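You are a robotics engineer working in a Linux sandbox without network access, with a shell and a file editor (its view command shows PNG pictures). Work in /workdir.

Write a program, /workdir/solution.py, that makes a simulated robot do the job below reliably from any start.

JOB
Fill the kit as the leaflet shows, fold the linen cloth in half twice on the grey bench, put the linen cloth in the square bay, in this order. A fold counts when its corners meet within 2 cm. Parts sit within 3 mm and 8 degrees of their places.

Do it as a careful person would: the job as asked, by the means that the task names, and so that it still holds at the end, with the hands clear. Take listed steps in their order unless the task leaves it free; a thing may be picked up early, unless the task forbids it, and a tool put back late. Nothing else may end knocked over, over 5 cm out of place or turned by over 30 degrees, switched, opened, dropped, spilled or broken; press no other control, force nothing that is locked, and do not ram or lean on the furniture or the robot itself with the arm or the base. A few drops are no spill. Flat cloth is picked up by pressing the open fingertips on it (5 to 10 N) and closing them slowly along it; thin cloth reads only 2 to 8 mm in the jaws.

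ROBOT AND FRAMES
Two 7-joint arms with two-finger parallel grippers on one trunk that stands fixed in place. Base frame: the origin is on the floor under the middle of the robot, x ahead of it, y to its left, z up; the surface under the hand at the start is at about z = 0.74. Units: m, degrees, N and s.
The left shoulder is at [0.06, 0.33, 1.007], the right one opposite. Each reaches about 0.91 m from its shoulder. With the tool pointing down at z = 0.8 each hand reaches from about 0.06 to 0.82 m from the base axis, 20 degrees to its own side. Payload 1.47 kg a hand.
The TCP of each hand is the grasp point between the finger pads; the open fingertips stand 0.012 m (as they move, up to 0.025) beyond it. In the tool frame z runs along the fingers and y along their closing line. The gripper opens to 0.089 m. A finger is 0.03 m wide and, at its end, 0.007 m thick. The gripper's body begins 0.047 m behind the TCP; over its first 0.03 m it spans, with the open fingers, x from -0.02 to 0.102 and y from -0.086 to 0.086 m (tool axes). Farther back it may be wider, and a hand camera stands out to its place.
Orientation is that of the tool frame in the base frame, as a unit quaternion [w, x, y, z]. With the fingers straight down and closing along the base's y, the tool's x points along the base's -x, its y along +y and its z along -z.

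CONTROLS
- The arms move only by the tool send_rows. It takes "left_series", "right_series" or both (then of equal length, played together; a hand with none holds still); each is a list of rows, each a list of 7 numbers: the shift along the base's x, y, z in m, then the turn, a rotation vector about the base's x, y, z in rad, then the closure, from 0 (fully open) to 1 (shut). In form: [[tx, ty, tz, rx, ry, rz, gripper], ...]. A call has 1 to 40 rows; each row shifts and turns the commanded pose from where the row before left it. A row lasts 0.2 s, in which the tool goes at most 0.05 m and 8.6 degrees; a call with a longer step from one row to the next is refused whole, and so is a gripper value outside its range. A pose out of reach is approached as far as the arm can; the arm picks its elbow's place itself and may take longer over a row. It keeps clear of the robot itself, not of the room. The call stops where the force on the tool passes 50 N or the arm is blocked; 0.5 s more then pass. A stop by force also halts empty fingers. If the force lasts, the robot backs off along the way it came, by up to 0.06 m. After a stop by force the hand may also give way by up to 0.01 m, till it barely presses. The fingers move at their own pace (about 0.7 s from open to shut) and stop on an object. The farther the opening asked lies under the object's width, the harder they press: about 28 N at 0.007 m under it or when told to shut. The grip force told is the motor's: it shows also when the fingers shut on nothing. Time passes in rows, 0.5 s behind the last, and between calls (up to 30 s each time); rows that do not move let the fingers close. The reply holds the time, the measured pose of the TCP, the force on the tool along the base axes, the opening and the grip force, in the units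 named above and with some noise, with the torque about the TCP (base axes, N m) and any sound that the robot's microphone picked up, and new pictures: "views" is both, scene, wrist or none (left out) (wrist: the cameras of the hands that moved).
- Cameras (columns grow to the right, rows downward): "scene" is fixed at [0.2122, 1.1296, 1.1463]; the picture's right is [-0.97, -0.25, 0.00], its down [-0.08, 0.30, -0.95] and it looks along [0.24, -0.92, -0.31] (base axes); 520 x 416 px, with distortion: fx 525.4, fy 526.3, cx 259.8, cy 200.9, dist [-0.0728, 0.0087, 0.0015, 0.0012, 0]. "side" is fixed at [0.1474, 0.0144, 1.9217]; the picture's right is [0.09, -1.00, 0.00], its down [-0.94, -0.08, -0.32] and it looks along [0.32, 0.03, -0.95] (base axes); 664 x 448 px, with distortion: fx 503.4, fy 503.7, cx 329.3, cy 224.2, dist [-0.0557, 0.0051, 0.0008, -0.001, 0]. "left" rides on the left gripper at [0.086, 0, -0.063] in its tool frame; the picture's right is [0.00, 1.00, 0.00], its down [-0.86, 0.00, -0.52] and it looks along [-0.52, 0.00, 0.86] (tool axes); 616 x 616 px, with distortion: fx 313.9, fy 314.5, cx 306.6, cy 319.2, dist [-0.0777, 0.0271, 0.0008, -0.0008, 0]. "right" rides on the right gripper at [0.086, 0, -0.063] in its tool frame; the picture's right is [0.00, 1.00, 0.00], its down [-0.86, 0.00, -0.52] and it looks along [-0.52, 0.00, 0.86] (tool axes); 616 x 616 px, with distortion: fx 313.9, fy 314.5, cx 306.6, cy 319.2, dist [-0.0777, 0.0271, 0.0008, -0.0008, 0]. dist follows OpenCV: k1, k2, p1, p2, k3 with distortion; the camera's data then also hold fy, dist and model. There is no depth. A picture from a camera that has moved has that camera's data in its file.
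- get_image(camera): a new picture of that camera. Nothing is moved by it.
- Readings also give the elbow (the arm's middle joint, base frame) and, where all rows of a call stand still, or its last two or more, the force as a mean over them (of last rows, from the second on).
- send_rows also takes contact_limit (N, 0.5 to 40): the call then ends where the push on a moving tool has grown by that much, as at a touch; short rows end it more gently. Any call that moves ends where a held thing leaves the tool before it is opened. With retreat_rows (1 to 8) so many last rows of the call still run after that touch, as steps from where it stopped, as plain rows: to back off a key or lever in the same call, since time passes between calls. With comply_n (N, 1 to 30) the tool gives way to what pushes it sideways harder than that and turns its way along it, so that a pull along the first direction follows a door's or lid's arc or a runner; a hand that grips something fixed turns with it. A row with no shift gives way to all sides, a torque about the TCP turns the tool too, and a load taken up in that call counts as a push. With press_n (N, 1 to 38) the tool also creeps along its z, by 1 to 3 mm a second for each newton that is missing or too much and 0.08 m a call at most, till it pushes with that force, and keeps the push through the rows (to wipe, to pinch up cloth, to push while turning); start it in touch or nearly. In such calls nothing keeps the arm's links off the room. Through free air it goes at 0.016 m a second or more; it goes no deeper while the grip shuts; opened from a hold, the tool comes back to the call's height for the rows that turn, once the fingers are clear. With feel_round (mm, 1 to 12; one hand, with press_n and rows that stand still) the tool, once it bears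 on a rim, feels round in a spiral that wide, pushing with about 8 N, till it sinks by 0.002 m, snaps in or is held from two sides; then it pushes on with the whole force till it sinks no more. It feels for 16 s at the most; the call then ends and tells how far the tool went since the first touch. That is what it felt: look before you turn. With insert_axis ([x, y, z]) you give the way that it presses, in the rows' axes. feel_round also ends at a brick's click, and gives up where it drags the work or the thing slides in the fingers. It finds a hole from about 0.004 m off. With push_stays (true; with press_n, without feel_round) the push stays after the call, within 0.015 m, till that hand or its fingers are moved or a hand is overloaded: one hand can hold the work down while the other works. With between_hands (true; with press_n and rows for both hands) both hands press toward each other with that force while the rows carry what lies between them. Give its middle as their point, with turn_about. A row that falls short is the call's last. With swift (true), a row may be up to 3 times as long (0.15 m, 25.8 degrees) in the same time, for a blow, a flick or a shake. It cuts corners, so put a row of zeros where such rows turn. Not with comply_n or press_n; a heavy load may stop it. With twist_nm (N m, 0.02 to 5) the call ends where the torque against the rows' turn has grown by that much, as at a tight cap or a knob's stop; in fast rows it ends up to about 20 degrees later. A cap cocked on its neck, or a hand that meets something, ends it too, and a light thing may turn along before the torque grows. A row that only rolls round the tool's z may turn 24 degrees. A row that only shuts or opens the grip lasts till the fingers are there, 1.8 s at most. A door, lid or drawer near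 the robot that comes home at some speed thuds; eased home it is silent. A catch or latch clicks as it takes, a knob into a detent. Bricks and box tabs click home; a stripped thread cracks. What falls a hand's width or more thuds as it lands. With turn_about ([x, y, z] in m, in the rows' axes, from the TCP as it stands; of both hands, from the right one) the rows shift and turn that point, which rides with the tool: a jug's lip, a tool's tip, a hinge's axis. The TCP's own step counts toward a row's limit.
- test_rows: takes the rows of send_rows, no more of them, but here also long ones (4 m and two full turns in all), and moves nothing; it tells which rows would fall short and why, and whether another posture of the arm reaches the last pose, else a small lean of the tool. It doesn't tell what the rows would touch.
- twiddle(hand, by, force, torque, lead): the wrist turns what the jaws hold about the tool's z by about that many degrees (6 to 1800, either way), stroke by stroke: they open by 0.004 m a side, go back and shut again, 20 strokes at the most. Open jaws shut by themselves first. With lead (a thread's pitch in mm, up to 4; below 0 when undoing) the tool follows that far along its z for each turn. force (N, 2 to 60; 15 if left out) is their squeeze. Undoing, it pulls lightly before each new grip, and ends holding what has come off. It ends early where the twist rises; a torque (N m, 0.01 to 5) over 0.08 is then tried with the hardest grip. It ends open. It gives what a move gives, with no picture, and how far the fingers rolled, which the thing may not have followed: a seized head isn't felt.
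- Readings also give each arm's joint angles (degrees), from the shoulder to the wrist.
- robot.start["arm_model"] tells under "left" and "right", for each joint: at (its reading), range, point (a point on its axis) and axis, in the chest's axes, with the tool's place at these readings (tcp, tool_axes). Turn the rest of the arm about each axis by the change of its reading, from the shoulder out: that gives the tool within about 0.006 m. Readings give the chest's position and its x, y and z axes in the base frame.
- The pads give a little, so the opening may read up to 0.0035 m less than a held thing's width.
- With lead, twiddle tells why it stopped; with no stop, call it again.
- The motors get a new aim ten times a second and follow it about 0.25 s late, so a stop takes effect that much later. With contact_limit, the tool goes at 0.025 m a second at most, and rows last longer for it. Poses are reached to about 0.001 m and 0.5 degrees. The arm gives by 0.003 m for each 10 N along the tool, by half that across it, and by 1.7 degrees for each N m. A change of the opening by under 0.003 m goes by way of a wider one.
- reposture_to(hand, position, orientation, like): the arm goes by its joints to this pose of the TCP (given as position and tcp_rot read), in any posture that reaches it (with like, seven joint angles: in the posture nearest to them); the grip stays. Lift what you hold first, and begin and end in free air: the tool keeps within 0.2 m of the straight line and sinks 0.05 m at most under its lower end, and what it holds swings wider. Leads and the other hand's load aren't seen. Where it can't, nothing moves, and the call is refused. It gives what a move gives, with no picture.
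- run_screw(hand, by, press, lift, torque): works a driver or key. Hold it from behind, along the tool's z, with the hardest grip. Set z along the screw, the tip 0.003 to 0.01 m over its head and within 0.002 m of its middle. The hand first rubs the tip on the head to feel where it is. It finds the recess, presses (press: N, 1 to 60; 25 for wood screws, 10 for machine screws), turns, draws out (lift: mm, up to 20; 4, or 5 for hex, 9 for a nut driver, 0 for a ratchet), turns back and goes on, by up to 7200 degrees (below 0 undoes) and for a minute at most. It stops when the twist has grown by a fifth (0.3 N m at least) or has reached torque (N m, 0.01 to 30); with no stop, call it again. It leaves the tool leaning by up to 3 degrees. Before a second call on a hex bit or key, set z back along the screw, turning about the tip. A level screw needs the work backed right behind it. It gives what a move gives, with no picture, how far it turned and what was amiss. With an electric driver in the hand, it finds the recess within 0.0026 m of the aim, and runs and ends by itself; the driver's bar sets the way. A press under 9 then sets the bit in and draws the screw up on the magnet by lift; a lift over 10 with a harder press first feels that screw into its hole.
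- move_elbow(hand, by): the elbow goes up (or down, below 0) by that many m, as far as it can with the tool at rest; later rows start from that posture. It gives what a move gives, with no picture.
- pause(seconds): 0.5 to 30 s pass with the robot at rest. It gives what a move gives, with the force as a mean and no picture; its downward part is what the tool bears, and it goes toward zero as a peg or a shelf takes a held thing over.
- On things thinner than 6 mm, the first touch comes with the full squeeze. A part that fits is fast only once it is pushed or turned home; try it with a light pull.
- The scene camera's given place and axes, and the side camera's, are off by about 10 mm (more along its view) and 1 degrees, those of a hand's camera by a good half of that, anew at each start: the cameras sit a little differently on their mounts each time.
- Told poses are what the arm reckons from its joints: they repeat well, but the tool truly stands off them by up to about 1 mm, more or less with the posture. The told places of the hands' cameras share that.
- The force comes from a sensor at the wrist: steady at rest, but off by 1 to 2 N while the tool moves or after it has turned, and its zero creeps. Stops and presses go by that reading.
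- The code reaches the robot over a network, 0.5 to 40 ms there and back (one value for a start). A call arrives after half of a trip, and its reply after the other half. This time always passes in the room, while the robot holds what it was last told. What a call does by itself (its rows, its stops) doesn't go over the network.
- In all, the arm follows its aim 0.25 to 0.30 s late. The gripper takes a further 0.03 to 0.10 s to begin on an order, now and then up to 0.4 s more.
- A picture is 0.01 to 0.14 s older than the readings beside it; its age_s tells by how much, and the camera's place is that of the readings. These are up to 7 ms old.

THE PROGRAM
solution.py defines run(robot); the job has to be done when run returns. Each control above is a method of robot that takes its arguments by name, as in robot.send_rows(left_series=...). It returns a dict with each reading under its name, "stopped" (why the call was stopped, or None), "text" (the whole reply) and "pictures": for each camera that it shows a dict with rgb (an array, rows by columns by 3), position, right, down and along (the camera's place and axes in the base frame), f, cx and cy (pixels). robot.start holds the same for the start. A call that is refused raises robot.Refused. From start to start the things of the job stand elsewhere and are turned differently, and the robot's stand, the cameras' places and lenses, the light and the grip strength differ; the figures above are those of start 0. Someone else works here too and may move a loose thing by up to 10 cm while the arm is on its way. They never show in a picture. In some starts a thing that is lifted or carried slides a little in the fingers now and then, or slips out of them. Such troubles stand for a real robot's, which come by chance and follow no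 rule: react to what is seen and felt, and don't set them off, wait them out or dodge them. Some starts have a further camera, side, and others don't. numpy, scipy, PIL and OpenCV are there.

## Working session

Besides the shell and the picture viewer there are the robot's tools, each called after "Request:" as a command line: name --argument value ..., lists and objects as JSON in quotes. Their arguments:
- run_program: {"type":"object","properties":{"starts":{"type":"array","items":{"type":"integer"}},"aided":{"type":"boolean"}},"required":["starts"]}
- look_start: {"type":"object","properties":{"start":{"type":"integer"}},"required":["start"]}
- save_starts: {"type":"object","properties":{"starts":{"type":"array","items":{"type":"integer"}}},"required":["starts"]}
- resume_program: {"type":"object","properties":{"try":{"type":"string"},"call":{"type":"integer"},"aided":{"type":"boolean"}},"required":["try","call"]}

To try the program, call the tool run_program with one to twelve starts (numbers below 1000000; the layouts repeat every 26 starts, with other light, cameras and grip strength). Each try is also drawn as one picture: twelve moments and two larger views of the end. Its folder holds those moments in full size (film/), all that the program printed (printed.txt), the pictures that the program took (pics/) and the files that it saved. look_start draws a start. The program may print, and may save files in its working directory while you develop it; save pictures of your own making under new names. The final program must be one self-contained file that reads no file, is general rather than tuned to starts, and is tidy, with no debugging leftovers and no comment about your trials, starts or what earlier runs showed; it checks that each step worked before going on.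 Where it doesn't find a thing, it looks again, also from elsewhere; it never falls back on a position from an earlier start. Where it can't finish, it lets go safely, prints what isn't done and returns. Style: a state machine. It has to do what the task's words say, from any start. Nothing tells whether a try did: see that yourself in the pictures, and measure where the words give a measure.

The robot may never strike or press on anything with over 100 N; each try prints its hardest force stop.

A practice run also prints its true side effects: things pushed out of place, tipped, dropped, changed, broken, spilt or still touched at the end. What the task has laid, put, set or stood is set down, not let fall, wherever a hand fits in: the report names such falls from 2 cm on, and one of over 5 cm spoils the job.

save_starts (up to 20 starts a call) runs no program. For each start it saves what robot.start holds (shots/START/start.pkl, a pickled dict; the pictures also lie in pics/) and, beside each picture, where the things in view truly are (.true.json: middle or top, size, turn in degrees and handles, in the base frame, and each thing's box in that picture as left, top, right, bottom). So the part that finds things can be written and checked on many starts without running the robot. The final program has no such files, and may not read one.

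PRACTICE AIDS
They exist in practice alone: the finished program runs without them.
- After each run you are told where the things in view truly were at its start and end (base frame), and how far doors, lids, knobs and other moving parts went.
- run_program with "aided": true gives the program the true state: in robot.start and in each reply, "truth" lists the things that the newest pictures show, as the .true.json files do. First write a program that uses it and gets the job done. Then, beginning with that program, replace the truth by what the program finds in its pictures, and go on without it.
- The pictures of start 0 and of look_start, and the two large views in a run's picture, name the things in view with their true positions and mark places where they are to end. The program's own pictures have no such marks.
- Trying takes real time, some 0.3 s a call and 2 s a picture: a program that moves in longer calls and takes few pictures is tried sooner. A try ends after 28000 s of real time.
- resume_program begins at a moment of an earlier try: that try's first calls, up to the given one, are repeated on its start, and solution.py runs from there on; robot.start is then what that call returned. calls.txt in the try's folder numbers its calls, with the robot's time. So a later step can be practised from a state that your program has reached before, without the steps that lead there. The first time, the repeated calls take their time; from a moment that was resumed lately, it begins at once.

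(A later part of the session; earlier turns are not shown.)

Request:
run_program --starts '[0,1,2,3,4,6,7,9,13,14,18,21]' --aided true

```text
start 0: the program ran to its end; ended at 319 s after 157 calls; force stops 0; side effects: none; picture: runs/101_start0/film.png
truly, at the start (base frame, m): green gel jar middle [0.432, 0.355, 0.766], turned -100.0 degrees; blue gel jar middle [0.445, 0.298, 0.766], turned 0.0 degrees; pink gel jar middle [0.364, 0.533, 0.754], turned -78.0 degrees; purple gel jar middle [0.515, 0.377, 0.766], turned 95.0 degrees; beige gel jar middle [0.505, 0.295, 0.766], turned 107.0 degrees; ring mould middle [0.427, 0.523, 0.751], turned 147.0 degrees; mixing beaker middle [0.626, 0.405, 0.772], turned 27.0 degrees; gloss bottle middle [0.385, 0.438, 0.791], turned 125.0 degrees; yellow tint bottle middle [0.377, 0.35, 0.787], turned -49.0 degrees; red tint bottle middle [0.666, 0.339, 0.787], turned 37.0 degrees; small resin bottle middle [0.588, 0.497, 0.787], turned 167.0 degrees; linen cloth middle [0.571, -0.324, 0.76], its own corners [[0.644, -0.424, 0.741], [0.592, -0.345, 0.741], [0.525, -0.253, 0.741], [0.463, -0.361, 0.741]], 25% lying open; grey bench top [0.735, 0.205, 0.74], turned -90.0 degrees; square bay top [0.512, -0.006, 0.757], turned -90.0 degrees; class kit middle [0.512, 0.077, 0.762], turned -90.0 degrees; kit board middle [0.63, 0.175, 0.75], turned -90.0 degrees
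truly, at the end (base frame, m): green gel jar middle [0.432, 0.355, 0.766], turned -100.0 degrees; blue gel jar middle [0.445, 0.298, 0.766], turned 0.0 degrees; pink gel jar middle [0.364, 0.533, 0.754], turned -78.0 degrees; purple gel jar middle [0.515, 0.377, 0.766], turned 95.0 degrees; beige gel jar middle [0.505, 0.295, 0.766], turned 107.0 degrees; ring mould middle [0.427, 0.523, 0.751], turned 147.0 degrees; mixing beaker middle [0.626, 0.405, 0.772], turned 27.0 degrees; gloss bottle middle [0.385, 0.438, 0.791], turned 125.0 degrees; yellow tint bottle middle [0.377, 0.35, 0.787], turned -49.0 degrees; red tint bottle middle [0.666, 0.339, 0.787], turned 37.0 degrees; small resin bottle middle [0.588, 0.497, 0.787], turned 167.0 degrees; linen cloth middle [0.491, -0.303, 0.743], its own corners [[0.425, -0.356, 0.741], [0.428, -0.355, 0.742], [0.429, -0.381, 0.744], [0.431, -0.378, 0.754]], 28% lying open; grey bench top [0.735, 0.205, 0.74], turned -90.0 degrees; square bay top [0.512, -0.006, 0.757], turned -90.0 degrees

start 1: the program ran to its end; ended at 151 s after 72 calls; force stops 0; side effects: none; picture: runs/101_start1/film.png
truly, at the start (base frame, m): green gel jar middle [0.372, 0.578, 0.754], turned -56.0 degrees; blue gel jar middle [0.473, 0.486, 0.766], turned 29.0 degrees; pink gel jar middle [0.558, 0.46, 0.766], turned 113.0 degrees; purple gel jar middle [0.487, 0.593, 0.754], turned -105.0 degrees; beige gel jar middle [0.428, 0.582, 0.754], turned 170.0 degrees; ring mould middle [0.603, 0.355, 0.763], turned -153.0 degrees; mixing beaker middle [0.516, 0.394, 0.772], turned -8.0 degrees; gloss bottle middle [0.424, 0.376, 0.791], turned 116.0 degrees; yellow tint bottle middle [0.297, 0.356, 0.775],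 turned 19.0 degrees; red tint bottle middle [0.612, 0.558, 0.751], turned -180.0 degrees; small resin bottle middle [0.668, 0.463, 0.799], turned 97.0 degrees; linen cloth middle [0.47, -0.246, 0.757], its own corners [[0.534, -0.334, 0.741], [0.493, -0.249, 0.741], [0.43, -0.173, 0.741], [0.359, -0.285, 0.741]], 26% lying open; grey bench top [0.685, 0.255, 0.74], turned -90.0 degrees; square bay top [0.462, 0.044, 0.757], turned -90.0 degrees; class kit middle [0.462, 0.127, 0.762], turned -90.0 degrees; kit board middle [0.58, 0.225, 0.75], turned -90.0 degrees
truly, at the end (base frame, m): green gel jar middle [0.372, 0.578, 0.754], turned -56.0 degrees; blue gel jar middle [0.473, 0.486, 0.766], turned 29.0 degrees; pink gel jar middle [0.558, 0.46, 0.766], turned 113.0 degrees; purple gel jar middle [0.487, 0.593, 0.754], turned -105.0 degrees; beige gel jar middle [0.428, 0.582, 0.754], turned 170.0 degrees; ring mould middle [0.603, 0.355, 0.763], turned -153.0 degrees; mixing beaker middle [0.516, 0.394, 0.772], turned -8.0 degrees; gloss bottle middle [0.424, 0.376, 0.791], turned 116.0 degrees; yellow tint bottle middle [0.297, 0.356, 0.775], turned 19.0 degrees; red tint bottle middle [0.612, 0.558, 0.751], turned -180.0 degrees; small resin bottle middle [0.668, 0.463, 0.799], turned 97.0 degrees; linen cloth middle [0.51, -0.216, 0.744], its own corners [[0.694, -0.254, 0.745], [0.442, -0.307, 0.741], [0.332, -0.196, 0.741], [0.472, -0.27, 0.741]], 52% lying open; grey bench top [0.685, 0.255, 0.74], turned -90.0 degrees; square bay top [0.462, 0.044, 0.757], turned -90.0 degrees; class kit middle [0.462, 0.127, 0.762], turned -90.0 degrees

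start 2: the program ran to its end; ended at 147 s after 71 calls; force stops 0; side effects: none; picture: runs/101_start2/film.png
truly, at the start (base frame, m): green gel jar middle [0.2, 0.454, 0.76], turned 131.0 degrees; blue gel jar middle [0.199, 0.259, 0.76], turned 169.0 degrees; pink gel jar middle [0.48, 0.487, 0.76], turned -24.0 degrees; purple gel jar middle [0.326, 0.443, 0.766], turned -90.0 degrees; beige gel jar middle [0.392, 0.505, 0.754], turned -85.0 degrees; ring mould middle [0.366, 0.33, 0.763], turned -70.0 degrees; mixing beaker middle [0.383, 0.424, 0.772], turned 170.0 degrees; gloss bottle middle [0.295, 0.376, 0.791], turned 142.0 degrees; yellow tint bottle middle [0.297, 0.496, 0.775], turned 105.0 degrees; red tint bottle middle [0.521, 0.418, 0.787], turned 25.0 degrees; small resin bottle middle [0.468, 0.34, 0.799], turned 2.0 degrees; linen cloth middle [0.431, -0.292, 0.754], its own corners [[0.472, -0.403, 0.741], [0.442, -0.321, 0.741], [0.407, -0.197, 0.741], [0.318, -0.243, 0.741]], 27% lying open; grey bench top [0.585, 0.205, 0.74], turned -90.0 degrees; square bay top [0.362, -0.006, 0.757], turned -90.0 degrees; class kit leaflet middle [0.644, 0.175, 0.885], turned -90.0 degrees; class kit middle [0.362, 0.077, 0.762], turned -90.0 degrees
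truly, at the end (base frame, m): green gel jar middle [0.2, 0.454, 0.76], turned 131.0 degrees; blue gel jar middle [0.199, 0.259, 0.76], turned 169.0 degrees; pink gel jar middle [0.48, 0.487, 0.76], turned -24.0 degrees; purple gel jar middle [0.326, 0.443, 0.766], turned -90.0 degrees; beige gel jar middle [0.392, 0.505, 0.754], turned -85.0 degrees; ring mould middle [0.366, 0.33, 0.763], turned -70.0 degrees; mixing beaker middle [0.383, 0.424, 0.772], turned 170.0 degrees; gloss bottle middle [0.295, 0.376, 0.791], turned 142.0 degrees; yellow tint bottle middle [0.297, 0.496, 0.775], turned 105.0 degrees; red tint bottle middle [0.521, 0.418, 0.787], turned 25.0 degrees; small resin bottle middle [0.468, 0.34, 0.799], turned 2.0 degrees; linen cloth middle [0.428, -0.351, 0.745], its own corners [[0.241, -0.422, 0.741], [0.461, -0.333, 0.74], [0.559, -0.218, 0.741], [0.464, -0.267, 0.741]], 42% lying open; grey bench top [0.585, 0.205, 0.74], turned -90.0 degrees; square bay top [0.362, -0.006, 0.757], turned -90.0 degrees; green t-shirt middle [0.609, 0.641, 0.775], its own corners (two of the hem, then the upper outer ends) [[0.529, 0.646, 0.742], [0.606, 0.665, 0.742], [0.626, 0.542, 0.741], [0.549, 0.713, 0.743]], the middle of its top edge [0.702, 0.589, 0.742], 18% lying open

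start 3: the program ran to its end; ended at 292 s after 145 calls; force stops 0; side effects: none; picture: runs/101_start3/film.png
truly, at the start (base frame, m): green gel jar middle [0.311, 0.324, 0.766], turned 144.0 degrees; blue gel jar middle [0.331, 0.238, 0.766], turned 96.0 degrees; pink gel jar middle [0.483, 0.316, 0.766], turned 51.0 degrees; purple gel jar middle [0.407, 0.348, 0.766], turned -18.0 degrees; beige gel jar middle [0.496, 0.244, 0.766], turned -16.0 degrees; ring mould middle [0.39, 0.219, 0.763], turned 73.0 degrees; mixing beaker middle [0.34, 0.441, 0.76], turned 170.0 degrees; gloss bottle middle [0.407, 0.296, 0.791], turned -18.0 degrees; yellow tint bottle middle [0.413, 0.409, 0.775], turned 42.0 degrees; red tint bottle middle [0.297, 0.393, 0.775], turned 83.0 degrees; small resin bottle middle [0.535, 0.36, 0.799], turned -96.0 degrees; linen cloth middle [0.425, -0.382, 0.754], its own corners [[0.455, -0.489, 0.741], [0.435, -0.408, 0.741], [0.387, -0.292, 0.741], [0.324, -0.336, 0.741]], 25% lying open; grey bench top [0.635, 0.105, 0.74], turned -90.0 degrees; square bay top [0.412, -0.106, 0.757], turned -90.0 degrees; class kit middle [0.412, -0.023, 0.762], turned -90.0 degrees; kit board middle [0.53, 0.075, 0.75], turned -90.0 degrees
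truly, at the end (base frame, m): green gel jar middle [0.311, 0.324, 0.766], turned 144.0 degrees; blue gel jar middle [0.331, 0.238, 0.766], turned 96.0 degrees; pink gel jar middle [0.483, 0.316, 0.766], turned 51.0 degrees; purple gel jar middle [0.407, 0.348, 0.766], turned -18.0 degrees; beige gel jar middle [0.496, 0.244, 0.766], turned -16.0 degrees; ring mould middle [0.39, 0.219, 0.763], turned 73.0 degrees; mixing beaker middle [0.34, 0.441, 0.76], turned 170.0 degrees; gloss bottle middle [0.407, 0.296, 0.791], turned -18.0 degrees; yellow tint bottle middle [0.413, 0.409, 0.775], turned 42.0 degrees; red tint bottle middle [0.297, 0.393, 0.775], turned 83.0 degrees; small resin bottle middle [0.535, 0.36, 0.799], turned -96.0 degrees; linen cloth middle [0.394, -0.4, 0.743], its own corners [[0.329, -0.454, 0.743], [0.333, -0.447, 0.743], [0.333, -0.481, 0.745], [0.333, -0.473, 0.751]], 28% lying open; square bay top [0.412, -0.106, 0.757], turned -90.0 degrees; folded green t-shirt middle [0.399, 0.757, 0.771], turned -89.0 degrees; folded green t-shirt middle [0.408, 0.762, 0.75], turned -91.0 degrees; green t-shirt middle [0.659, 0.541, 0.775], its own corners (two of the hem, then the upper outer ends) [[0.579, 0.546, 0.742], [0.656, 0.565, 0.742], [0.676, 0.442, 0.741], [0.599, 0.613, 0.743]], the middle of its top edge [0.752, 0.489, 0.742], 18% lying open

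start 4: the program ran to its end; ended at 272 s after 145 calls; force stops 0; side effects: none; picture: runs/101_start4/film.png
truly, at the start (base frame, m): green gel jar middle [0.488, 0.495, 0.754], turned 161.0 degrees; blue gel jar middle [0.367, 0.322, 0.766], turned -136.0 degrees; pink gel jar middle [0.597, 0.496, 0.754], turned -155.0 degrees; purple gel jar middle [0.435, 0.438, 0.766], turned 123.0 degrees; beige gel jar middle [0.462, 0.369, 0.766], turned 162.0 degrees; ring mould middle [0.627, 0.311, 0.763], turned -138.0 degrees; mixing beaker middle [0.666, 0.437, 0.772], turned 3.0 degrees; gloss bottle middle [0.54, 0.433, 0.791], turned 71.0 degrees; yellow tint bottle middle [0.346, 0.399, 0.775], turned 170.0 degrees; red tint bottle middle [0.529, 0.314, 0.787], turned -19.0 degrees; small resin bottle middle [0.418, 0.503, 0.787], turned 74.0 degrees; linen cloth middle [0.631, -0.282, 0.755], its own corners [[0.645, -0.398, 0.741], [0.637, -0.297, 0.741], [0.605, -0.2, 0.741], [0.535, -0.225, 0.741]], 25% lying open; grey bench top [0.735, 0.205, 0.74], turned -90.0 degrees; square bay top [0.512, -0.006, 0.757], turned -90.0 degrees; kit board middle [0.63, 0.175, 0.75], turned -90.0 degrees; class kit middle [0.512, 0.077, 0.762], turned -90.0 degrees
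truly, at the end (base frame, m): green gel jar middle [0.488, 0.495, 0.754], turned 161.0 degrees; blue gel jar middle [0.367, 0.322, 0.766], turned -136.0 degrees; pink gel jar middle [0.597, 0.496, 0.754], turned -155.0 degrees; purple gel jar middle [0.435, 0.438, 0.766], turned 123.0 degrees; beige gel jar middle [0.462, 0.369, 0.766], turned 162.0 degrees; ring mould middle [0.627, 0.311, 0.763], turned -138.0 degrees; mixing beaker middle [0.666, 0.437, 0.772], turned 3.0 degrees; gloss bottle middle [0.54, 0.433, 0.791], turned 71.0 degrees; yellow tint bottle middle [0.346, 0.399, 0.775], turned 170.0 degrees; red tint bottle middle [0.529, 0.314, 0.787], turned -19.0 degrees; small resin bottle middle [0.418, 0.503, 0.787], turned 74.0 degrees; linen cloth middle [0.489, -0.297, 0.743], its own corners [[0.426, -0.354, 0.741], [0.431, -0.347, 0.742], [0.427, -0.378, 0.741], [0.421, -0.362, 0.749]], 28% lying open; grey bench top [0.735, 0.205, 0.74], turned -90.0 degrees; square bay top [0.512, -0.006, 0.757], turned -90.0 degrees

start 6: the program ran to its end; ended at 272 s after 118 calls; force stops 0; side effects: none; picture: runs/101_start6/film.png
truly, at the start (base frame, m): green gel jar middle [0.402, 0.393, 0.766], turned -90.0 degrees; blue gel jar middle [0.441, 0.328, 0.766], turned -176.0 degrees; pink gel jar middle [0.576, 0.469, 0.754], turned 124.0 degrees; purple gel jar middle [0.703, 0.443, 0.754], turned -73.0 degrees; beige gel jar middle [0.501, 0.324, 0.766], turned -94.0 degrees; ring mould middle [0.547, 0.387, 0.763], turned -61.0 degrees; mixing beaker middle [0.648, 0.242, 0.772], turned 137.0 degrees; gloss bottle middle [0.396, 0.453, 0.779], turned 31.0 degrees; yellow tint bottle middle [0.351, 0.261, 0.775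], turned 113.0 degrees; red tint bottle middle [0.504, 0.48, 0.775], turned -149.0 degrees; small resin bottle middle [0.456, 0.435, 0.787], turned -88.0 degrees; linen cloth middle [0.558, -0.254, 0.759], its own corners [[0.579, -0.368, 0.741], [0.579, -0.268, 0.741], [0.556, -0.18, 0.741], [0.468, -0.3, 0.741]], 30% lying open; grey bench top [0.735, 0.155, 0.74], turned -90.0 degrees; square bay top [0.512, -0.056, 0.757], turned -90.0 degrees; class kit middle [0.512, 0.027, 0.762], turned -90.0 degrees; kit board middle [0.63, 0.125, 0.75], turned -90.0 degrees
truly, at the end (base frame, m): green gel jar middle [0.402, 0.393, 0.766], turned -90.0 degrees; blue gel jar middle [0.441, 0.328, 0.766], turned -176.0 degrees; pink gel jar middle [0.576, 0.469, 0.754], turned 124.0 degrees; purple gel jar middle [0.703, 0.443, 0.754], turned -73.0 degrees; beige gel jar middle [0.501, 0.324, 0.766], turned -94.0 degrees; ring mould middle [0.547, 0.387, 0.763], turned -61.0 degrees; mixing beaker middle [0.648, 0.242, 0.772], turned 137.0 degrees; gloss bottle middle [0.396, 0.453, 0.779], turned 31.0 degrees; yellow tint bottle middle [0.351, 0.261, 0.775], turned 113.0 degrees; red tint bottle middle [0.504, 0.48, 0.775], turned -149.0 degrees; small resin bottle middle [0.456, 0.435, 0.787], turned -88.0 degrees; linen cloth middle [0.604, -0.291, 0.746], its own corners [[0.69, -0.449, 0.756], [0.577, -0.215, 0.748], [0.461, -0.183, 0.742], [0.567, -0.246, 0.742]], 33% lying open; grey bench top [0.735, 0.155, 0.74], turned -90.0 degrees; square bay top [0.512, -0.056, 0.757], turned -90.0 degrees; class kit middle [0.512, 0.027, 0.762], turned -90.0 degrees; folded green t-shirt middle [0.499, 0.807, 0.771], turned -89.0 degrees

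start 7: the program ran to its end; ended at 312 s after 159 calls; force stops 0; side effects: none; picture: runs/101_start7/film.png
truly, at the start (base frame, m): green gel jar middle [0.638, 0.493, 0.766], turned -38.0 degrees; blue gel jar middle [0.619, 0.349, 0.766], turned 19.0 degrees; pink gel jar middle [0.567, 0.575, 0.754], turned -60.0 degrees; purple gel jar middle [0.703, 0.513, 0.766], turned 9.0 degrees; beige gel jar middle [0.375, 0.542, 0.754], turned 75.0 degrees; ring mould middle [0.411, 0.357, 0.763], turned 176.0 degrees; mixing beaker middle [0.45, 0.562, 0.76], turned 41.0 degrees; gloss bottle middle [0.665, 0.382, 0.791], turned 178.0 degrees; yellow tint bottle middle [0.389, 0.455, 0.787], turned -142.0 degrees; red tint bottle middle [0.465, 0.504, 0.787], turned -158.0 degrees; small resin bottle middle [0.535, 0.403, 0.799], turned 87.0 degrees; linen cloth middle [0.563, -0.261, 0.757], its own corners [[0.647, -0.337, 0.741], [0.584, -0.268, 0.741], [0.506, -0.172, 0.741], [0.447, -0.308, 0.742]], 29% lying open; grey bench top [0.735, 0.255, 0.74], turned -90.0 degrees; square bay top [0.512, 0.044, 0.757], turned -90.0 degrees; class kit middle [0.512, 0.127, 0.762], turned -90.0 degrees; folded green t-shirt middle [0.499, 0.907, 0.771], turned -89.0 degrees
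truly, at the end (base frame, m): green gel jar middle [0.638, 0.493, 0.766], turned -38.0 degrees; blue gel jar middle [0.619, 0.349, 0.766], turned 19.0 degrees; pink gel jar middle [0.567, 0.575, 0.754], turned -60.0 degrees; purple gel jar middle [0.703, 0.513, 0.766], turned 9.0 degrees; beige gel jar middle [0.375, 0.542, 0.754], turned 75.0 degrees; ring mould middle [0.411, 0.357, 0.763], turned 176.0 degrees; mixing beaker middle [0.45, 0.562, 0.76], turned 41.0 degrees; gloss bottle middle [0.665, 0.382, 0.791], turned 178.0 degrees; yellow tint bottle middle [0.389, 0.455, 0.787], turned -142.0 degrees; red tint bottle middle [0.465, 0.504, 0.787], turned -158.0 degrees; small resin bottle middle [0.535, 0.403, 0.799], turned 87.0 degrees; linen cloth middle [0.496, -0.248, 0.743], its own corners [[0.434, -0.299, 0.741], [0.434, -0.299, 0.742], [0.434, -0.328, 0.742], [0.433, -0.319, 0.751]], 28% lying open; square bay top [0.512, 0.044, 0.757], turned -90.0 degrees

start 9: the program ran to its end; ended at 289 s after 136 calls; force stops 0; side effects: none; picture: runs/101_start9/film.png
truly, at the start (base frame, m): green gel jar middle [0.651, 0.492, 0.754], turned 44.0 degrees; blue gel jar middle [0.413, 0.466, 0.754], turned -13.0 degrees; pink gel jar middle [0.481, 0.483, 0.754], turned -7.0 degrees; purple gel jar middle [0.57, 0.443, 0.754], turned -101.0 degrees; beige gel jar middle [0.49, 0.396, 0.766], turned 14.0 degrees; ring mould middle [0.457, 0.261, 0.763], turned -83.0 degrees; mixing beaker middle [0.661, 0.248, 0.772], turned 88.0 degrees; gloss bottle middle [0.402, 0.246, 0.779], turned 158.0 degrees; yellow tint bottle middle [0.717, 0.451, 0.775], turned 44.0 degrees; red tint bottle middle [0.743, 0.387, 0.787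], turned -98.0 degrees; small resin bottle middle [0.529, 0.298, 0.799], turned -138.0 degrees; linen cloth middle [0.578, -0.391, 0.759], its own corners [[0.606, -0.505, 0.741], [0.592, -0.412, 0.741], [0.563, -0.293, 0.741], [0.476, -0.424, 0.741]], 26% lying open; grey bench top [0.785, 0.155, 0.74], turned -90.0 degrees; square bay top [0.562, -0.056, 0.757], turned -90.0 degrees; class kit middle [0.562, 0.027, 0.762], turned -90.0 degrees; kit board middle [0.68, 0.125, 0.75], turned -90.0 degrees
truly, at the end (base frame, m): green gel jar middle [0.651, 0.492, 0.754], turned 44.0 degrees; blue gel jar middle [0.413, 0.466, 0.754], turned -13.0 degrees; pink gel jar middle [0.481, 0.483, 0.754], turned -7.0 degrees; purple gel jar middle [0.57, 0.443, 0.754], turned -101.0 degrees; beige gel jar middle [0.49, 0.396, 0.766], turned 14.0 degrees; ring mould middle [0.457, 0.261, 0.763], turned -83.0 degrees; mixing beaker middle [0.661, 0.248, 0.772], turned 88.0 degrees; gloss bottle middle [0.402, 0.246, 0.779], turned 158.0 degrees; yellow tint bottle middle [0.717, 0.451, 0.775], turned 44.0 degrees; red tint bottle middle [0.743, 0.387, 0.787], turned -98.0 degrees; small resin bottle middle [0.529, 0.298, 0.799], turned -138.0 degrees; linen cloth middle [0.549, -0.258, 0.747], its own corners [[0.477, -0.393, 0.741], [0.489, -0.137, 0.778], [0.494, -0.137, 0.793], [0.479, -0.381, 0.743]], 48% lying open; square bay top [0.562, -0.056, 0.757], turned -90.0 degrees; class kit middle [0.562, 0.027, 0.762], turned -90.0 degrees

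start 13: the program ran to its end; ended at 300 s after 156 calls; force stops 0; side effects: none; picture: runs/101_start13/film.png
truly, at the start (base frame, m): green gel jar middle [0.377, 0.491, 0.766], turned 99.0 degrees; blue gel jar middle [0.403, 0.395, 0.766], turned -74.0 degrees; pink gel jar middle [0.655, 0.421, 0.766], turned 144.0 degrees; purple gel jar middle [0.451, 0.529, 0.766], turned -169.0 degrees; beige gel jar middle [0.587, 0.594, 0.754], turned 71.0 degrees; ring mould middle [0.476, 0.405, 0.763], turned -90.0 degrees; mixing beaker middle [0.492, 0.609, 0.76], turned 0.0 degrees; gloss bottle middle [0.528, 0.446, 0.791], turned -163.0 degrees; yellow tint bottle middle [0.508, 0.55, 0.787], turned -113.0 degrees; red tint bottle middle [0.655, 0.531, 0.787], turned -177.0 degrees; small resin bottle middle [0.721, 0.568, 0.799], turned 125.0 degrees; linen cloth middle [0.491, -0.214, 0.755], its own corners [[0.57, -0.287, 0.741], [0.511, -0.222, 0.741], [0.418, -0.149, 0.741], [0.383, -0.253, 0.741]], 27% lying open; grey bench top [0.735, 0.305, 0.74], turned -90.0 degrees; square bay top [0.512, 0.094, 0.757], turned -90.0 degrees; class kit middle [0.512, 0.177, 0.762], turned -90.0 degrees; kit board middle [0.63, 0.275, 0.75], turned -90.0 degrees
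truly, at the end (base frame, m): green gel jar middle [0.377, 0.491, 0.766], turned 99.0 degrees; blue gel jar middle [0.403, 0.395, 0.766], turned -74.0 degrees; pink gel jar middle [0.655, 0.421, 0.766], turned 144.0 degrees; purple gel jar middle [0.451, 0.529, 0.766], turned -169.0 degrees; beige gel jar middle [0.587, 0.594, 0.754], turned 71.0 degrees; ring mould middle [0.476, 0.405, 0.763], turned -90.0 degrees; mixing beaker middle [0.492, 0.609, 0.76], turned 0.0 degrees; gloss bottle middle [0.528, 0.446, 0.791], turned -163.0 degrees; yellow tint bottle middle [0.508, 0.55, 0.787], turned -113.0 degrees; red tint bottle middle [0.655, 0.531, 0.787], turned -177.0 degrees; small resin bottle middle [0.721, 0.568, 0.799], turned 125.0 degrees; linen cloth middle [0.491, -0.202, 0.743], its own corners [[0.429, -0.257, 0.741], [0.433, -0.252, 0.742], [0.434, -0.286, 0.747], [0.435, -0.28, 0.754]], 28% lying open; square bay top [0.512, 0.094, 0.757], turned -90.0 degrees; class kit middle [0.512, 0.177, 0.762], turned -90.0 degrees

start 14: the program ran to its end; ended at 313 s after 167 calls; force stops 0; side effects: none; picture: runs/101_start14/film.png
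truly, at the start (base frame, m): green gel jar middle [0.531, 0.543, 0.754], turned -54.0 degrees; blue gel jar middle [0.389, 0.517, 0.754], turned 92.0 degrees; pink gel jar middle [0.334, 0.497, 0.754], turned 137.0 degrees; purple gel jar middle [0.462, 0.513, 0.754], turned 108.0 degrees; beige gel jar middle [0.363, 0.364, 0.766], turned 149.0 degrees; ring mould middle [0.426, 0.305, 0.763], turned -90.0 degrees; mixing beaker middle [0.581, 0.514, 0.757], turned -175.0 degrees; gloss bottle middle [0.614, 0.402, 0.791], turned 150.0 degrees; yellow tint bottle middle [0.574, 0.328, 0.787], turned 153.0 degrees; red tint bottle middle [0.41, 0.432, 0.787], turned 145.0 degrees; small resin bottle middle [0.333, 0.308, 0.799], turned 41.0 degrees; linen cloth middle [0.489, -0.232, 0.756], its own corners [[0.504, -0.355, 0.741], [0.498, -0.263, 0.741], [0.471, -0.141, 0.741], [0.374, -0.204, 0.741]], 28% lying open; grey bench top [0.685, 0.205, 0.74], turned -90.0 degrees; square bay top [0.462, -0.006, 0.757], turned -90.0 degrees; class kit middle [0.462, 0.077, 0.762], turned -90.0 degrees; kit board middle [0.58, 0.175, 0.75], turned -90.0 degrees
truly, at the end (base frame, m): green gel jar middle [0.531, 0.543, 0.754], turned -54.0 degrees; blue gel jar middle [0.389, 0.517, 0.754], turned 92.0 degrees; pink gel jar middle [0.334, 0.497, 0.754], turned 137.0 degrees; purple gel jar middle [0.462, 0.513, 0.754], turned 108.0 degrees; beige gel jar middle [0.363, 0.364, 0.766], turned 149.0 degrees; ring mould middle [0.426, 0.305, 0.763], turned -90.0 degrees; mixing beaker middle [0.581, 0.514, 0.757], turned -175.0 degrees; gloss bottle middle [0.614, 0.402, 0.791], turned 150.0 degrees; yellow tint bottle middle [0.574, 0.328, 0.787], turned 153.0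 degrees; red tint bottle middle [0.41, 0.432, 0.787], turned 145.0 degrees; small resin bottle middle [0.333, 0.308, 0.799], turned 41.0 degrees; linen cloth middle [0.442, -0.3, 0.743], its own corners [[0.379, -0.355, 0.741], [0.383, -0.355, 0.742], [0.389, -0.383, 0.741], [0.383, -0.377, 0.749]], 27% lying open; grey bench top [0.685, 0.205, 0.74], turned -90.0 degrees; square bay top [0.462, -0.006, 0.757], turned -90.0 degrees

start 18: the program ran to its end; ended at 313 s after 157 calls; force stops 0; side effects: none; picture: runs/101_start18/film.png
truly, at the start (base frame, m): green gel jar middle [0.528, 0.274, 0.766], turned -82.0 degrees; blue gel jar middle [0.445, 0.272, 0.766], turned 6.0 degrees; pink gel jar middle [0.491, 0.33, 0.766], turned 161.0 degrees; purple gel jar middle [0.335, 0.348, 0.766], turned 80.0 degrees; beige gel jar middle [0.598, 0.322, 0.766], turned -144.0 degrees; ring mould middle [0.371, 0.461, 0.751], turned 51.0 degrees; mixing beaker middle [0.414, 0.39, 0.772], turned -159.0 degrees; gloss bottle middle [0.477, 0.451, 0.779], turned -96.0 degrees; yellow tint bottle middle [0.547, 0.485, 0.775], turned -54.0 degrees; red tint bottle middle [0.64, 0.386, 0.787], turned -134.0 degrees; small resin bottle middle [0.573, 0.475, 0.754], turned -180.0 degrees; linen cloth middle [0.557, -0.357, 0.76], its own corners [[0.606, -0.461, 0.741], [0.576, -0.373, 0.741], [0.549, -0.287, 0.741], [0.445, -0.321, 0.742]], 25% lying open; grey bench top [0.685, 0.155, 0.74], turned -90.0 degrees; square bay top [0.462, -0.056, 0.757], turned -90.0 degrees; class kit middle [0.462, 0.027, 0.762], turned -90.0 degrees; kit board middle [0.58, 0.125, 0.75], turned -90.0 degrees
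truly, at the end (base frame, m): green gel jar middle [0.528, 0.274, 0.766], turned -82.0 degrees; blue gel jar middle [0.445, 0.272, 0.766], turned 6.0 degrees; pink gel jar middle [0.491, 0.33, 0.766], turned 161.0 degrees; purple gel jar middle [0.335, 0.348, 0.766], turned 80.0 degrees; beige gel jar middle [0.598, 0.322, 0.766], turned -144.0 degrees; ring mould middle [0.371, 0.461, 0.751], turned 51.0 degrees; mixing beaker middle [0.414, 0.39, 0.772], turned -159.0 degrees; gloss bottle middle [0.477, 0.451, 0.779], turned -96.0 degrees; yellow tint bottle middle [0.547, 0.485, 0.775], turned -54.0 degrees; red tint bottle middle [0.64, 0.386, 0.787], turned -134.0 degrees; small resin bottle middle [0.573, 0.475, 0.754], turned -180.0 degrees; linen cloth middle [0.44, -0.348, 0.743], its own corners [[0.375, -0.401, 0.742], [0.378, -0.4, 0.743], [0.378, -0.424, 0.741], [0.378, -0.422, 0.748]], 28% lying open; square bay top [0.462, -0.056, 0.757], turned -90.0 degrees; folded green t-shirt middle [0.45, 0.807, 0.771], turned -89.0 degrees

start 21: the program ran to its end; ended at 205 s after 104 calls; force stops 0; side effects: none; picture: runs/101_start21/film.png
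truly, at the start (base frame, m): green gel jar middle [0.644, 0.496, 0.754], turned -174.0 degrees; blue gel jar middle [0.329, 0.461, 0.766], turned -38.0 degrees; pink gel jar middle [0.488, 0.314, 0.766], turned -154.0 degrees; purple gel jar middle [0.604, 0.304, 0.766], turned -77.0 degrees; beige gel jar middle [0.426, 0.374, 0.766], turned -90.0 degrees; ring mould middle [0.567, 0.364, 0.763], turned -88.0 degrees; mixing beaker middle [0.422, 0.539, 0.76], turned 174.0 degrees; gloss bottle middle [0.535, 0.419, 0.791], turned 83.0 degrees; yellow tint bottle middle [0.3, 0.389, 0.775], turned -49.0 degrees; red tint bottle middle [0.48, 0.406, 0.787], turned 2.0 degrees; small resin bottle middle [0.537, 0.523, 0.787], turned -135.0 degrees; linen cloth middle [0.52, -0.241, 0.758], its own corners [[0.597, -0.328, 0.741], [0.545, -0.248, 0.741], [0.478, -0.159, 0.74], [0.406, -0.265, 0.742]], 28% lying open; grey bench top [0.685, 0.205, 0.74], turned -90.0 degrees; square bay top [0.462, -0.006, 0.757], turned -90.0 degrees; class kit middle [0.462, 0.077, 0.762], turned -90.0 degrees; kit board middle [0.58, 0.175, 0.75], turned -90.0 degrees
truly, at the end (base frame, m): green gel jar middle [0.644, 0.496, 0.754], turned -174.0 degrees; blue gel jar middle [0.329, 0.461, 0.766], turned -38.0 degrees; pink gel jar middle [0.488, 0.314, 0.766], turned -154.0 degrees; purple gel jar middle [0.604, 0.304, 0.766], turned -77.0 degrees; beige gel jar middle [0.426, 0.374, 0.766], turned -90.0 degrees; ring mould middle [0.567, 0.364, 0.763], turned -88.0 degrees; mixing beaker middle [0.422, 0.539, 0.76], turned 174.0 degrees; gloss bottle middle [0.535, 0.419, 0.791], turned 83.0 degrees; yellow tint bottle middle [0.3, 0.389, 0.775], turned -49.0 degrees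; red tint bottle middle [0.48, 0.406, 0.787], turned 2.0 degrees; small resin bottle middle [0.537, 0.523, 0.787], turned -135.0 degrees; linen cloth middle [0.431, -0.209, 0.748], its own corners [[0.38, -0.348, 0.745], [0.382, -0.348, 0.745], [0.353, -0.094, 0.781], [0.355, -0.089, 0.778]], 48% lying open; square bay top [0.462, -0.006, 0.757], turned -90.0 degrees; class kit middle [0.462, 0.077, 0.762], turned -90.0 degrees
```

```bash
cd /workdir && W=120 ./st 101 | grep -v -e END -e "^[0-9]* [a-z_]*$" -e "Not done"
```

```text
== 101_start0
  a0.22 210x130 f0.58 S80/c0:3 S77/c3:1 p69/c2:63 p35/c2:28
   c2.5 b180 180,0,42>180,0,42 0,0,0>0,0,0 jaw 1.5 2.5
  a1.00 275x277 f0.96 skew 12 true 15 err 3,5,1,15
   shear03-12 -12
  a0.99 270x277 f0.96 skew -3 true 2 err 3,3,3,14
   shear03-12 3
   c0.0 b180 0,0,0>0,0,0 0,0,0>0,0,0 jaw 2.0 2.0
   hang (11,3,-5) (15,-1,6) laid (-5,1,0) (0,1,-4) jaw 2.0 2.0
   hang (7,-1,-5) (27,-4,2) laid (-4,-1,0) (-1,0,-4) jaw 2.0 2.0
  a0.44 142x241 f0.94 STRIP 01 al -1 bk 3 23 al 0 bk -1 z 3,3,39,36
   overhang -26,10,5
   bite 2.0 at -26,-170 dir -89
  a0.28 150x141 f0.97 PACKET S26 b -12,-12,14,11 s 3,0,0,-2 z 0,1,3,12
STOW_CLOTH: the cloth is not in the fingers
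  a0.28 149x141 f0.96 PACKET S26 b -12,-12,14,10 s 3,-1,0,-2 z 0,1,3,13
STOW_CLOTH: the cloth is not in the fingers
  a0.28 149x140 f0.97 PACKET S26 b -12,-13,14,11 s 3,0,-1,-3 z 0,1,3,13
== 101_start1
  a0.24 214x136 f0.60 S78/c3:1 S70/c0:9 p60/c1:65 p41/c2:12
OPEN_CLOTH: the cloth is not in the fingers
  a0.34 106x270 f0.87 p62/c2:37 S37/c0:18 p31/c0:7 S26/c3:7
   c0.0 b180 0,0,0>0,0,0 jaw 2.3
  a0.52 356x167 f0.63 p86/c2:2 p78/c1:1 p69/c0:7 p54/c1:61
== 101_start2
  a0.26 123x229 f0.67 S90/c3:2 S87/c0:2 p60/c2:29 p38/c1:62
   c1.6 b12 180,0,15>180,0,15 0,0,15>0,0,15 jaw 2.1 2.1
  a0.95 282x277 f0.88 p80/c0:4 p58/c1:39 p51/c2:5
   c1.8 b24 180,0,-15>180,0,-15 jaw 2.1
  a0.42 371x123 f0.67 p80/c2:2 S73/c0:6 p11/c0:55
== 101_start3
  a0.15 83x212 f0.61 S96/c0:3 p76/c2:40 S76/c3:1 p35/c1:61
   c1.1 b-180 180,0,30>180,0,30 0,0,0>0,0,0 jaw 2.1 2.1
  a0.96 262x278 f0.96 skew -1 true 11 err 8,6,4,15
   shear03-12 1
  a0.96 261x278 f0.96 skew -0 true 11 err 8,6,3,15
   shear03-12 0
   c0.2 b-180 0,0,0>0,0,0 0,0,0>0,0,0 jaw 2.1 2.1
   hang (26,-3,-3) (16,-11,5) laid (-2,-7,0) (0,-9,0) jaw 2.1 2.1
   hang (9,-6,-5) (9,-7,-4) laid (-3,-7,0) (0,-6,0) jaw 2.1 2.1
  a0.43 144x239 f0.92 STRIP 01 al -7 bk 3 23 al 6 bk 0 z 3,3,39,37
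   overhang -24,12,2
   bite 2.1 at -24,-170 dir -89
  a0.28 152x140 f0.96 PACKET S33 b -10,-16,17,9 s 2,-1,0,0 z 2,2,3,10
STOW_CLOTH: the cloth is not in the fingers
  a0.28 151x140 f0.96 PACKET S34 b -11,-16,18,10 s 3,-2,0,-1 z 2,2,4,10
STOW_CLOTH: the cloth is not in the fingers
  a0.28 152x139 f0.96 PACKET S34 b -10,-17,17,9 s 3,-2,0,-1 z 2,2,4,10
== 101_start4
  a0.24 119x203 f0.73 S89/c0:2 S83/c3:1 p69/c2:36 p54/c1:62
   c1.4 b180 180,0,30>180,0,30 0,0,0>0,0,0 jaw 2.2 2.2
  a0.98 272x274 f0.96 skew -1 true 23 err 9,8,1,35
   shear03-12 1
  a0.98 272x275 f0.96 skew -1 true 23 err 9,7,1,35
   shear03-12 1
   c0.0 b180 0,0,0>0,0,0 0,0,0>0,0,0 jaw 2.2 2.2
   hang (20,-9,-5) (31,-16,14) laid (-3,-7,-1) (1,-8,-1) jaw 2.2 2.2
   hang (10,-7,-6) (11,-7,-2) laid (-4,-7,0) (-1,-5,-3) jaw 2.2 2.2
  a0.43 144x238 f0.91 STRIP 01 al -8 bk 4 23 al 5 bk -1 z 6,6,39,33
   overhang -22,13,4
   bite 2.2 at -21,-170 dir -88
  a0.28 148x143 f0.96 PACKET S31 b -7,-14,17,5 s 0,-5,1,4 z 0,1,0,8
STOW_CLOTH: the cloth is not in the fingers
  a0.28 150x145 f0.94 PACKET S31 b -6,-13,18,2 s 0,-5,-1,5 z 0,1,0,8
STOW_CLOTH: the cloth is not in the fingers
  a0.28 150x145 f0.94 PACKET S31 b -6,-13,18,2 s 0,-5,-1,5 z 0,1,0,8
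== 101_start6
FIND_CLOTH: the cloth lies at the edge of the pictures
  a0.27 188x152 f0.69 S85/c3:1 p52/c0:2 S24/c1:57 p18/c0:51
   c2.7 b-168 180,0,42>180,0,42 0,0,0>0,0,0 jaw 2.0 8.8
  a0.50 186x275 f0.72 S96/c0:2 p53/c3:5 p20/c1:50
   c0.0 b-180 0,0,0>0,0,0 jaw 1.6
  a0.41 364x158 f0.52 p94/c2:2 S86/c0:2 p83/c1:40 p58/c3:7
   c6.5 b-168 180,-45,42>180,-15,42 180,0,0>180,0,0 jaw 2.0 2.7
FIND_CLOTH: the cloth lies at the edge of the pictures
  a0.31 137x355 f0.47 p93/c2:3 p60/c1:50 S24/c0:38 p20/c0:5
== 101_start7
  a0.28 227x151 f0.59 S83/c3:3 S70/c0:3 p64/c2:13 p62/c1:62
   c2.0 b180 180,0,42>180,0,30 0,0,0>0,0,0 jaw 2.1 2.1
  a0.98 277x278 f0.93 skew 10 true 18 err 10,4,3,16
   shear03-12 -10
  a0.97 272x275 f0.95 skew -6 true 7 err 12,3,5,17
   shear03-12 6
   c0.0 b180 0,0,0>0,0,0 0,0,0>0,0,0 jaw 2.1 2.1
   hang (17,5,-5) (23,-8,10) laid (-1,1,-3) (0,-5,-4) jaw 2.1 2.1
   hang (3,2,-4) (31,-13,2) laid (-2,1,-1) (1,-2,-4) jaw 2.1 2.1
  a0.44 144x243 f0.92 STRIP 01 al 1 bk 2 23 al 0 bk 2 z 2,3,41,36
   overhang -24,7,6
   bite 2.1 at -24,-170 dir -88
  a0.28 151x140 f0.97 PACKET S30 b -13,-13,17,8 s -1,-1,0,2 z 0,1,1,10
STOW_CLOTH: the cloth is not in the fingers
  a0.28 151x139 f0.97 PACKET S29 b -12,-12,16,8 s -1,-1,0,1 z 0,1,1,10
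STOW_CLOTH: the cloth is not in the fingers
  a0.28 151x139 f0.97 PACKET S29 b -12,-12,17,8 s 0,0,0,1 z 0,1,1,10
== 101_start9
  a0.22 207x140 f0.55 p95/c2:2 S80/c0:3 p76/c2:78 S57/c3:1
  a0.26 226x159 f0.53 p96/c2:2 S87/c3:2 p76/c0:51 p75/c0:15
   c3.5 b-168 180,15,42>180,15,42 0,0,0>0,0,0 jaw 1.6 1.6
  a0.87 247x274 f0.93 S89/c0:4 p79/c1:1 p52/c2:25
   c3.5 b-168 180,0,30>180,15,42 0,0,0>0,0,0 jaw 2.0 2.0
  a1.00 276x275 f0.96 skew 6 true 7 err 19,21,11,3
   shear03-12 6
  a1.00 276x274 f0.96 skew 6 true 7 err 18,21,11,3
   shear03-12 6
   c1.1 b-180 180,0,30>180,0,30 0,0,0>0,0,0 jaw 2.0 2.4
   hang (25,-12,4) (31,-5,9) laid (-1,-12,-2) (-2,-2,-10) jaw 2.0 2.4
   hang (19,-10,-2) (25,-3,1) laid (-2,-11,-2) (-3,1,-14) jaw 2.0 2.4
  a0.44 144x238 f0.93 STRIP 03 al -12 bk 1 12 al 0 bk 5 z 0,37,52,2
   overhang None
== 101_start13
FIND_CLOTH: the cloth lies at the edge of the pictures
  a0.27 211x143 f0.64 S82/c3:1 S73/c0:12 p60/c2:41 p34/c1:56
   c1.4 b180 180,0,30>180,0,30 0,0,0>0,0,0 jaw 2.1 2.8
  a0.99 273x276 f0.96 skew 3 true 2 err 19,7,3,17
   shear03-12 -3
  a0.99 272x276 f0.96 skew 3 true 2 err 19,7,3,17
   shear03-12 -3
   c0.0 b180 0,0,0>0,0,0 0,0,0>0,0,0 jaw 2.1 2.1
   hang (8,6,-4) (35,-9,11) laid (-4,-5,0) (-1,-4,0) jaw 2.1 2.1
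   hang (19,-5,-4) (22,-6,1) laid (-3,-7,-2) (0,-4,-2) jaw 2.1 2.1
  a0.44 143x244 f0.92 STRIP 01 al -7 bk 2 23 al 2 bk 0 z 0,3,42,37
   overhang -32,8,7
   bite 2.1 at -32,-170 dir -87
  a0.28 152x140 f0.96 PACKET S35 b -12,-17,18,12 s 3,-1,0,-2 z 0,1,5,13
STOW_CLOTH: the cloth is not in the fingers
  a0.28 152x141 f0.96 PACKET S34 b -12,-17,17,12 s 3,-1,0,-2 z 0,1,6,13
STOW_CLOTH: the cloth is not in the fingers
  a0.28 152x140 f0.96 PACKET S34 b -12,-17,17,11 s 3,-1,0,-2 z 0,1,6,13
== 101_start14
FIND_CLOTH: the cloth lies at the edge of the pictures
  a0.27 129x226 f0.67 S93/c0:2 S87/c3:2 p67/c1:44 p43/c1:73
   c0.8 b180 180,15,15>180,15,15 0,0,15>0,0,15 jaw 2.1 1.5
  a1.00 274x278 f0.95 skew 12 true 11 err 13,7,3,15
   shear03-12 -12
  a1.01 275x276 f0.97 skew -3 true 3 err 9,5,5,16
   shear03-12 3
   c0.0 b180 0,0,0>0,0,0 0,0,0>0,0,0 jaw 2.1 2.1
   hang (23,1,-4) (22,-2,5) laid (-4,1,0) (1,2,-3) jaw 2.1 2.1
   hang (25,1,-6) (30,-15,-5) laid (-4,1,-1) (2,2,-5) jaw 2.1 2.1
  a0.44 145x245 f0.91 STRIP 01 al 1 bk 4 23 al -3 bk 2 z 0,1,41,37
   overhang -33,10,4
   bite 2.1 at -33,-170 dir -87
  a0.27 150x141 f0.94 PACKET S30 b -12,-12,15,9 s 4,0,-6,2 z 0,1,0,7
STOW_CLOTH: the cloth is not in the fingers
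  a0.27 149x140 f0.95 PACKET S29 b -12,-12,15,9 s 4,0,-4,1 z 0,1,0,8
STOW_CLOTH: the cloth is not in the fingers
  a0.27 150x140 f0.95 PACKET S30 b -13,-13,16,9 s 4,0,-4,1 z 0,1,0,8
== 101_start18
  a0.24 220x112 f0.70 S89/c0:1 S87/c3:2 p43/c2:64 p27/c3:70
   c1.1 b-180 180,0,30>180,0,30 0,0,0>0,0,0 jaw 2.1 2.4
  a1.00 276x275 f0.96 skew 10 true 12 err 4,7,3,14
   shear03-12 -10
  a1.00 271x276 f0.97 skew -3 true 1 err 3,5,5,14
   shear03-12 3
   c0.0 b-180 0,0,0>0,0,0 0,0,0>0,0,0 jaw 2.1 2.1
   hang (21,0,-4) (30,1,5) laid (-3,0,0) (1,4,-6) jaw 2.1 2.1
   hang (4,-2,-5) (42,-16,-5) laid (-2,-1,0) (0,-1,-4) jaw 2.1 2.1
  a0.43 143x237 f0.93 STRIP 01 al -1 bk 3 23 al 0 bk 0 z 5,5,37,33
   overhang -23,13,-1
   bite 2.1 at -22,-170 dir -89
  a0.28 149x142 f0.96 PACKET S24 b -11,-12,12,10 s 2,-1,-1,-1 z 1,2,0,7
STOW_CLOTH: the cloth is not in the fingers
  a0.28 148x142 f0.96 PACKET S25 b -11,-12,13,11 s 2,-1,-1,0 z 1,2,0,7
STOW_CLOTH: the cloth is not in the fingers
  a0.28 147x144 f0.95 PACKET S24 b -11,-12,12,10 s 2,-1,-1,-1 z 1,2,0,7
== 101_start21
  a0.27 230x141 f0.61 S81/c3:3 S71/c0:8 p46/c2:24 p42/c3:75
   c1.1 b180 180,0,30>180,0,30 0,0,0>0,0,0 jaw 2.0 2.0
  a1.00 281x278 f0.94 skew 13 true 15 err 4,5,1,16
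   shear03-12 -13
  a0.98 270x277 f0.95 skew -8 true -0 err 5,5,5,15
   shear03-12 8
   c0.0 b180 0,0,0>0,0,0 0,0,0>0,0,0 jaw 2.0 2.0
   hang (10,3,-7) (17,3,6) laid (-3,2,-1) (2,6,-6) jaw 2.0 2.0
   hang (5,1,-6) (39,-1,2) laid (-3,0,0) (1,2,-6) jaw 2.0 2.0
  a0.44 144x249 f0.90 STRIP 01 al 0 bk 2 23 al -5 bk 2 z 4,4,40,37
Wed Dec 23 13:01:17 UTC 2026
```

```bash
cd /workdir && cat dev/r12.py; head -20 runs/097*/dev.txt | cut -c1-250; grep -n "ARG=" runs/097*/solution.py; grep -n "" runs/101_start18/calls.txt | sed -n '125,150p' | cut -c1-80 | tr '\n' ';'
```

```text
def show(tag,R,back,z=0.741):
    peek(R); print(f'  {tag} {R.opening*1000:.1f} F{R.force[2]:.0f}',stack(back,z),'top',mm(TRUTH['linen cloth']['top_z']-0.74))
def pad_pose(P,fr,o):
    return P-fr@vec(0,-np.sign(fr[2,1])*o/2,tip_beyond(o))
def lift(F,R,path,side=0.0,hold=0.0,drag=0.05,end_tilt=15,stop=0.066,go=True):
    b=F.box; back=b.back; m=F.cloth.map
    loc=(m.outline-b.middle)@np.array([back,b.across]).T
    near=(abs(loc[:,1]-side)<0.015)&(loc[:,0]<0); front=b.middle+np.median(loc[near,0])*back+side*b.across
    f0=min([tool_frame(bearing(back)+s) for s in (90,-90)],key=lambda f:abs(R.roll(front,f)))
    def way(x,z,t,o,**k):
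        fr=turn(np.cross(back,UP),t)@f0; z=max(z,7.5*np.sin(np.radians(t))-0.3)
        return Way(pad_pose(front+x/1000*back+z/1000*UP,fr,max(o,2)/1000),fr,closure_for(o/1000),**k)
    x,z,t,o=path[0]
    R.travel(way(x,130,t,o)); R.move(way(x,15,t,o,step=0.02),way(x,z,t,o,step=0.005),Way(rows=2))
    for p in path[1:]:
        R.move(way(*p,rows=5),Way(rows=2)); show(str(p),R,back)
    x,z,t,o=path[-1]
    R.move(*[way(x,z,t,q,rows=1) for q in np.linspace(o,hold*1000,14)],Way(rows=3)); show('shut',R,back)
    k=F.kit; bk=heading(k.yaw-90); end=k.at(*BAY_MIDDLE,FLOOR_Z)-stop*bk
    nip=R.position+nip_offset(R.frame)
    R.move(Way(R.position+(BENCH_Z+drag-nip[2])*UP-0.025*back,step=0.005)); show('up',R,back)
    if not go: return
    w=nways(R,end,bk,[(0.14,BENCH_Z+drag-FLOOR_Z,30),(0.05,BENCH_Z+drag-FLOOR_Z-0.005,end_tilt),(0.0,0.012,end_tilt)],step=0.01)
    R.move(*w); show('down',R,back,FLOOR_Z)
    p=w[-1].position-0.04*w[-1].frame[:,2]
    R.move(Way(closure=closure_for(0.016),rows=4),Way(rows=2),Way(p,step=0.006),Way(p+0.05*UP))
    R.move(R.within_reach(viewpoint(k.at(*BAY_MIDDLE,FLOOR_Z),0.22,-180,10,12))); R.move(Way(closure=0.0),Way(rows=2)); show('bay',R,back,FLOOR_Z)
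    print(mm(k.from_base(own())[:,:2]-BAY_MIDDLE))
@guarded
def run(robot):
    job,F,R=resume(robot); F.back=heading(-90); F.last_seen=F.kit.at(0,-0.35,BENCH_Z); F.look(); print(ARG); lift(F,R,**ARG)
  a0.26 142x140 f0.96 PACKET S14 b 0,-1,3,-1 s 0,-2,2,-1 z 0,1,2,14
{'path': [(-7, 0, 7, 85), (4, 0, 7, 74), (7, 7, 20, 70), (11, 13, 45, 45), (11, 13, 45, 25), (11, 13, 45, 8), (12, 6, 45, 8)]}
  (4, 0, 7, 74) 74.4 F3 S13 b 0,-1,3,-1 s 0,-2,2,-1 z 0,1,2,13 top 16
  (7, 7, 20, 70) 70.4 F0 S14 b -1,-1,3,-1 s 1,-1,2,-1 z 0,1,2,14 top 16
  (11, 13, 45, 45) 45.2 F0 S13 b -1,-1,2,0 s 1,-1,2,-1 z 0,1,2,13 top 17
  (11, 13, 45, 25) 24.8 F0 S13 b -1,-1,2,0 s 1,-1,2,-1 z 0,1,2,13 top 17
  (11, 13, 45, 8) 7.6 F0 S13 b -1,-1,2,0 s 1,-1,2,-1 z 0,1,2,13 top 16
  (12, 6, 45, 8) 7.6 F0 S13 b -1,-2,3,-1 s 1,-1,2,-1 z 0,1,2,13 top 16
  shut 3.6 F1 S13 b -1,-1,2,0 s 1,-2,2,-1 z 0,1,2,13 top 15
  up 3.6 F0 S13 b -1,-1,2,0 s 0,-2,2,-1 z 0,1,2,13 top 55
  down 3.6 F-0 S14 b -2,-1,1,2 s 1,-1,2,-2 z 1,2,3,14 top 37
  bay 88.8 F0 S13 b -1,-2,2,1 s 1,-1,2,-2 z 1,2,3,14 top 32
[[-60, -60], [-58, -59], [-61, -63], [-57, -62]]
2374:ARG=dict(path=[(-7,0,7,85),(4,0,7,74),(7,7,20,70),(11,13,45,45),(11,13,45,25),(11,13,45,8),(12,6,45,8)])
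125:125 251.2 s get_image;126:126 259.9 s send_rows;127:127 265.1 s send_rows;128:128 267.2 s send_rows;129:129 268.9 s send_rows;130:130 270.2 s send_rows;131:131 271.6 s reposture_to;132:132 272.6 s pause;133:133 272.6 s get_image;134:134 274.9 s reposture_to;135:135 275.9 s pause;136:136 275.9 s get_image;137:137 278.1 s reposture_to;138:138 279.1 s pause;139:139 279.1 s get_image;140:140 281.0 s send_rows;141:141 283.4 s reposture_to;142:142 284.4 s pause;143:143 284.4 s get_image;144:144 293.2 s send_rows;145:145 298.5 s send_rows;146:146 300.7 s send_rows;147:147 302.4 s send_rows;148:148 303.6 s send_rows;149:149 305.1 s reposture_to;150:150 306.1 s pause;
```

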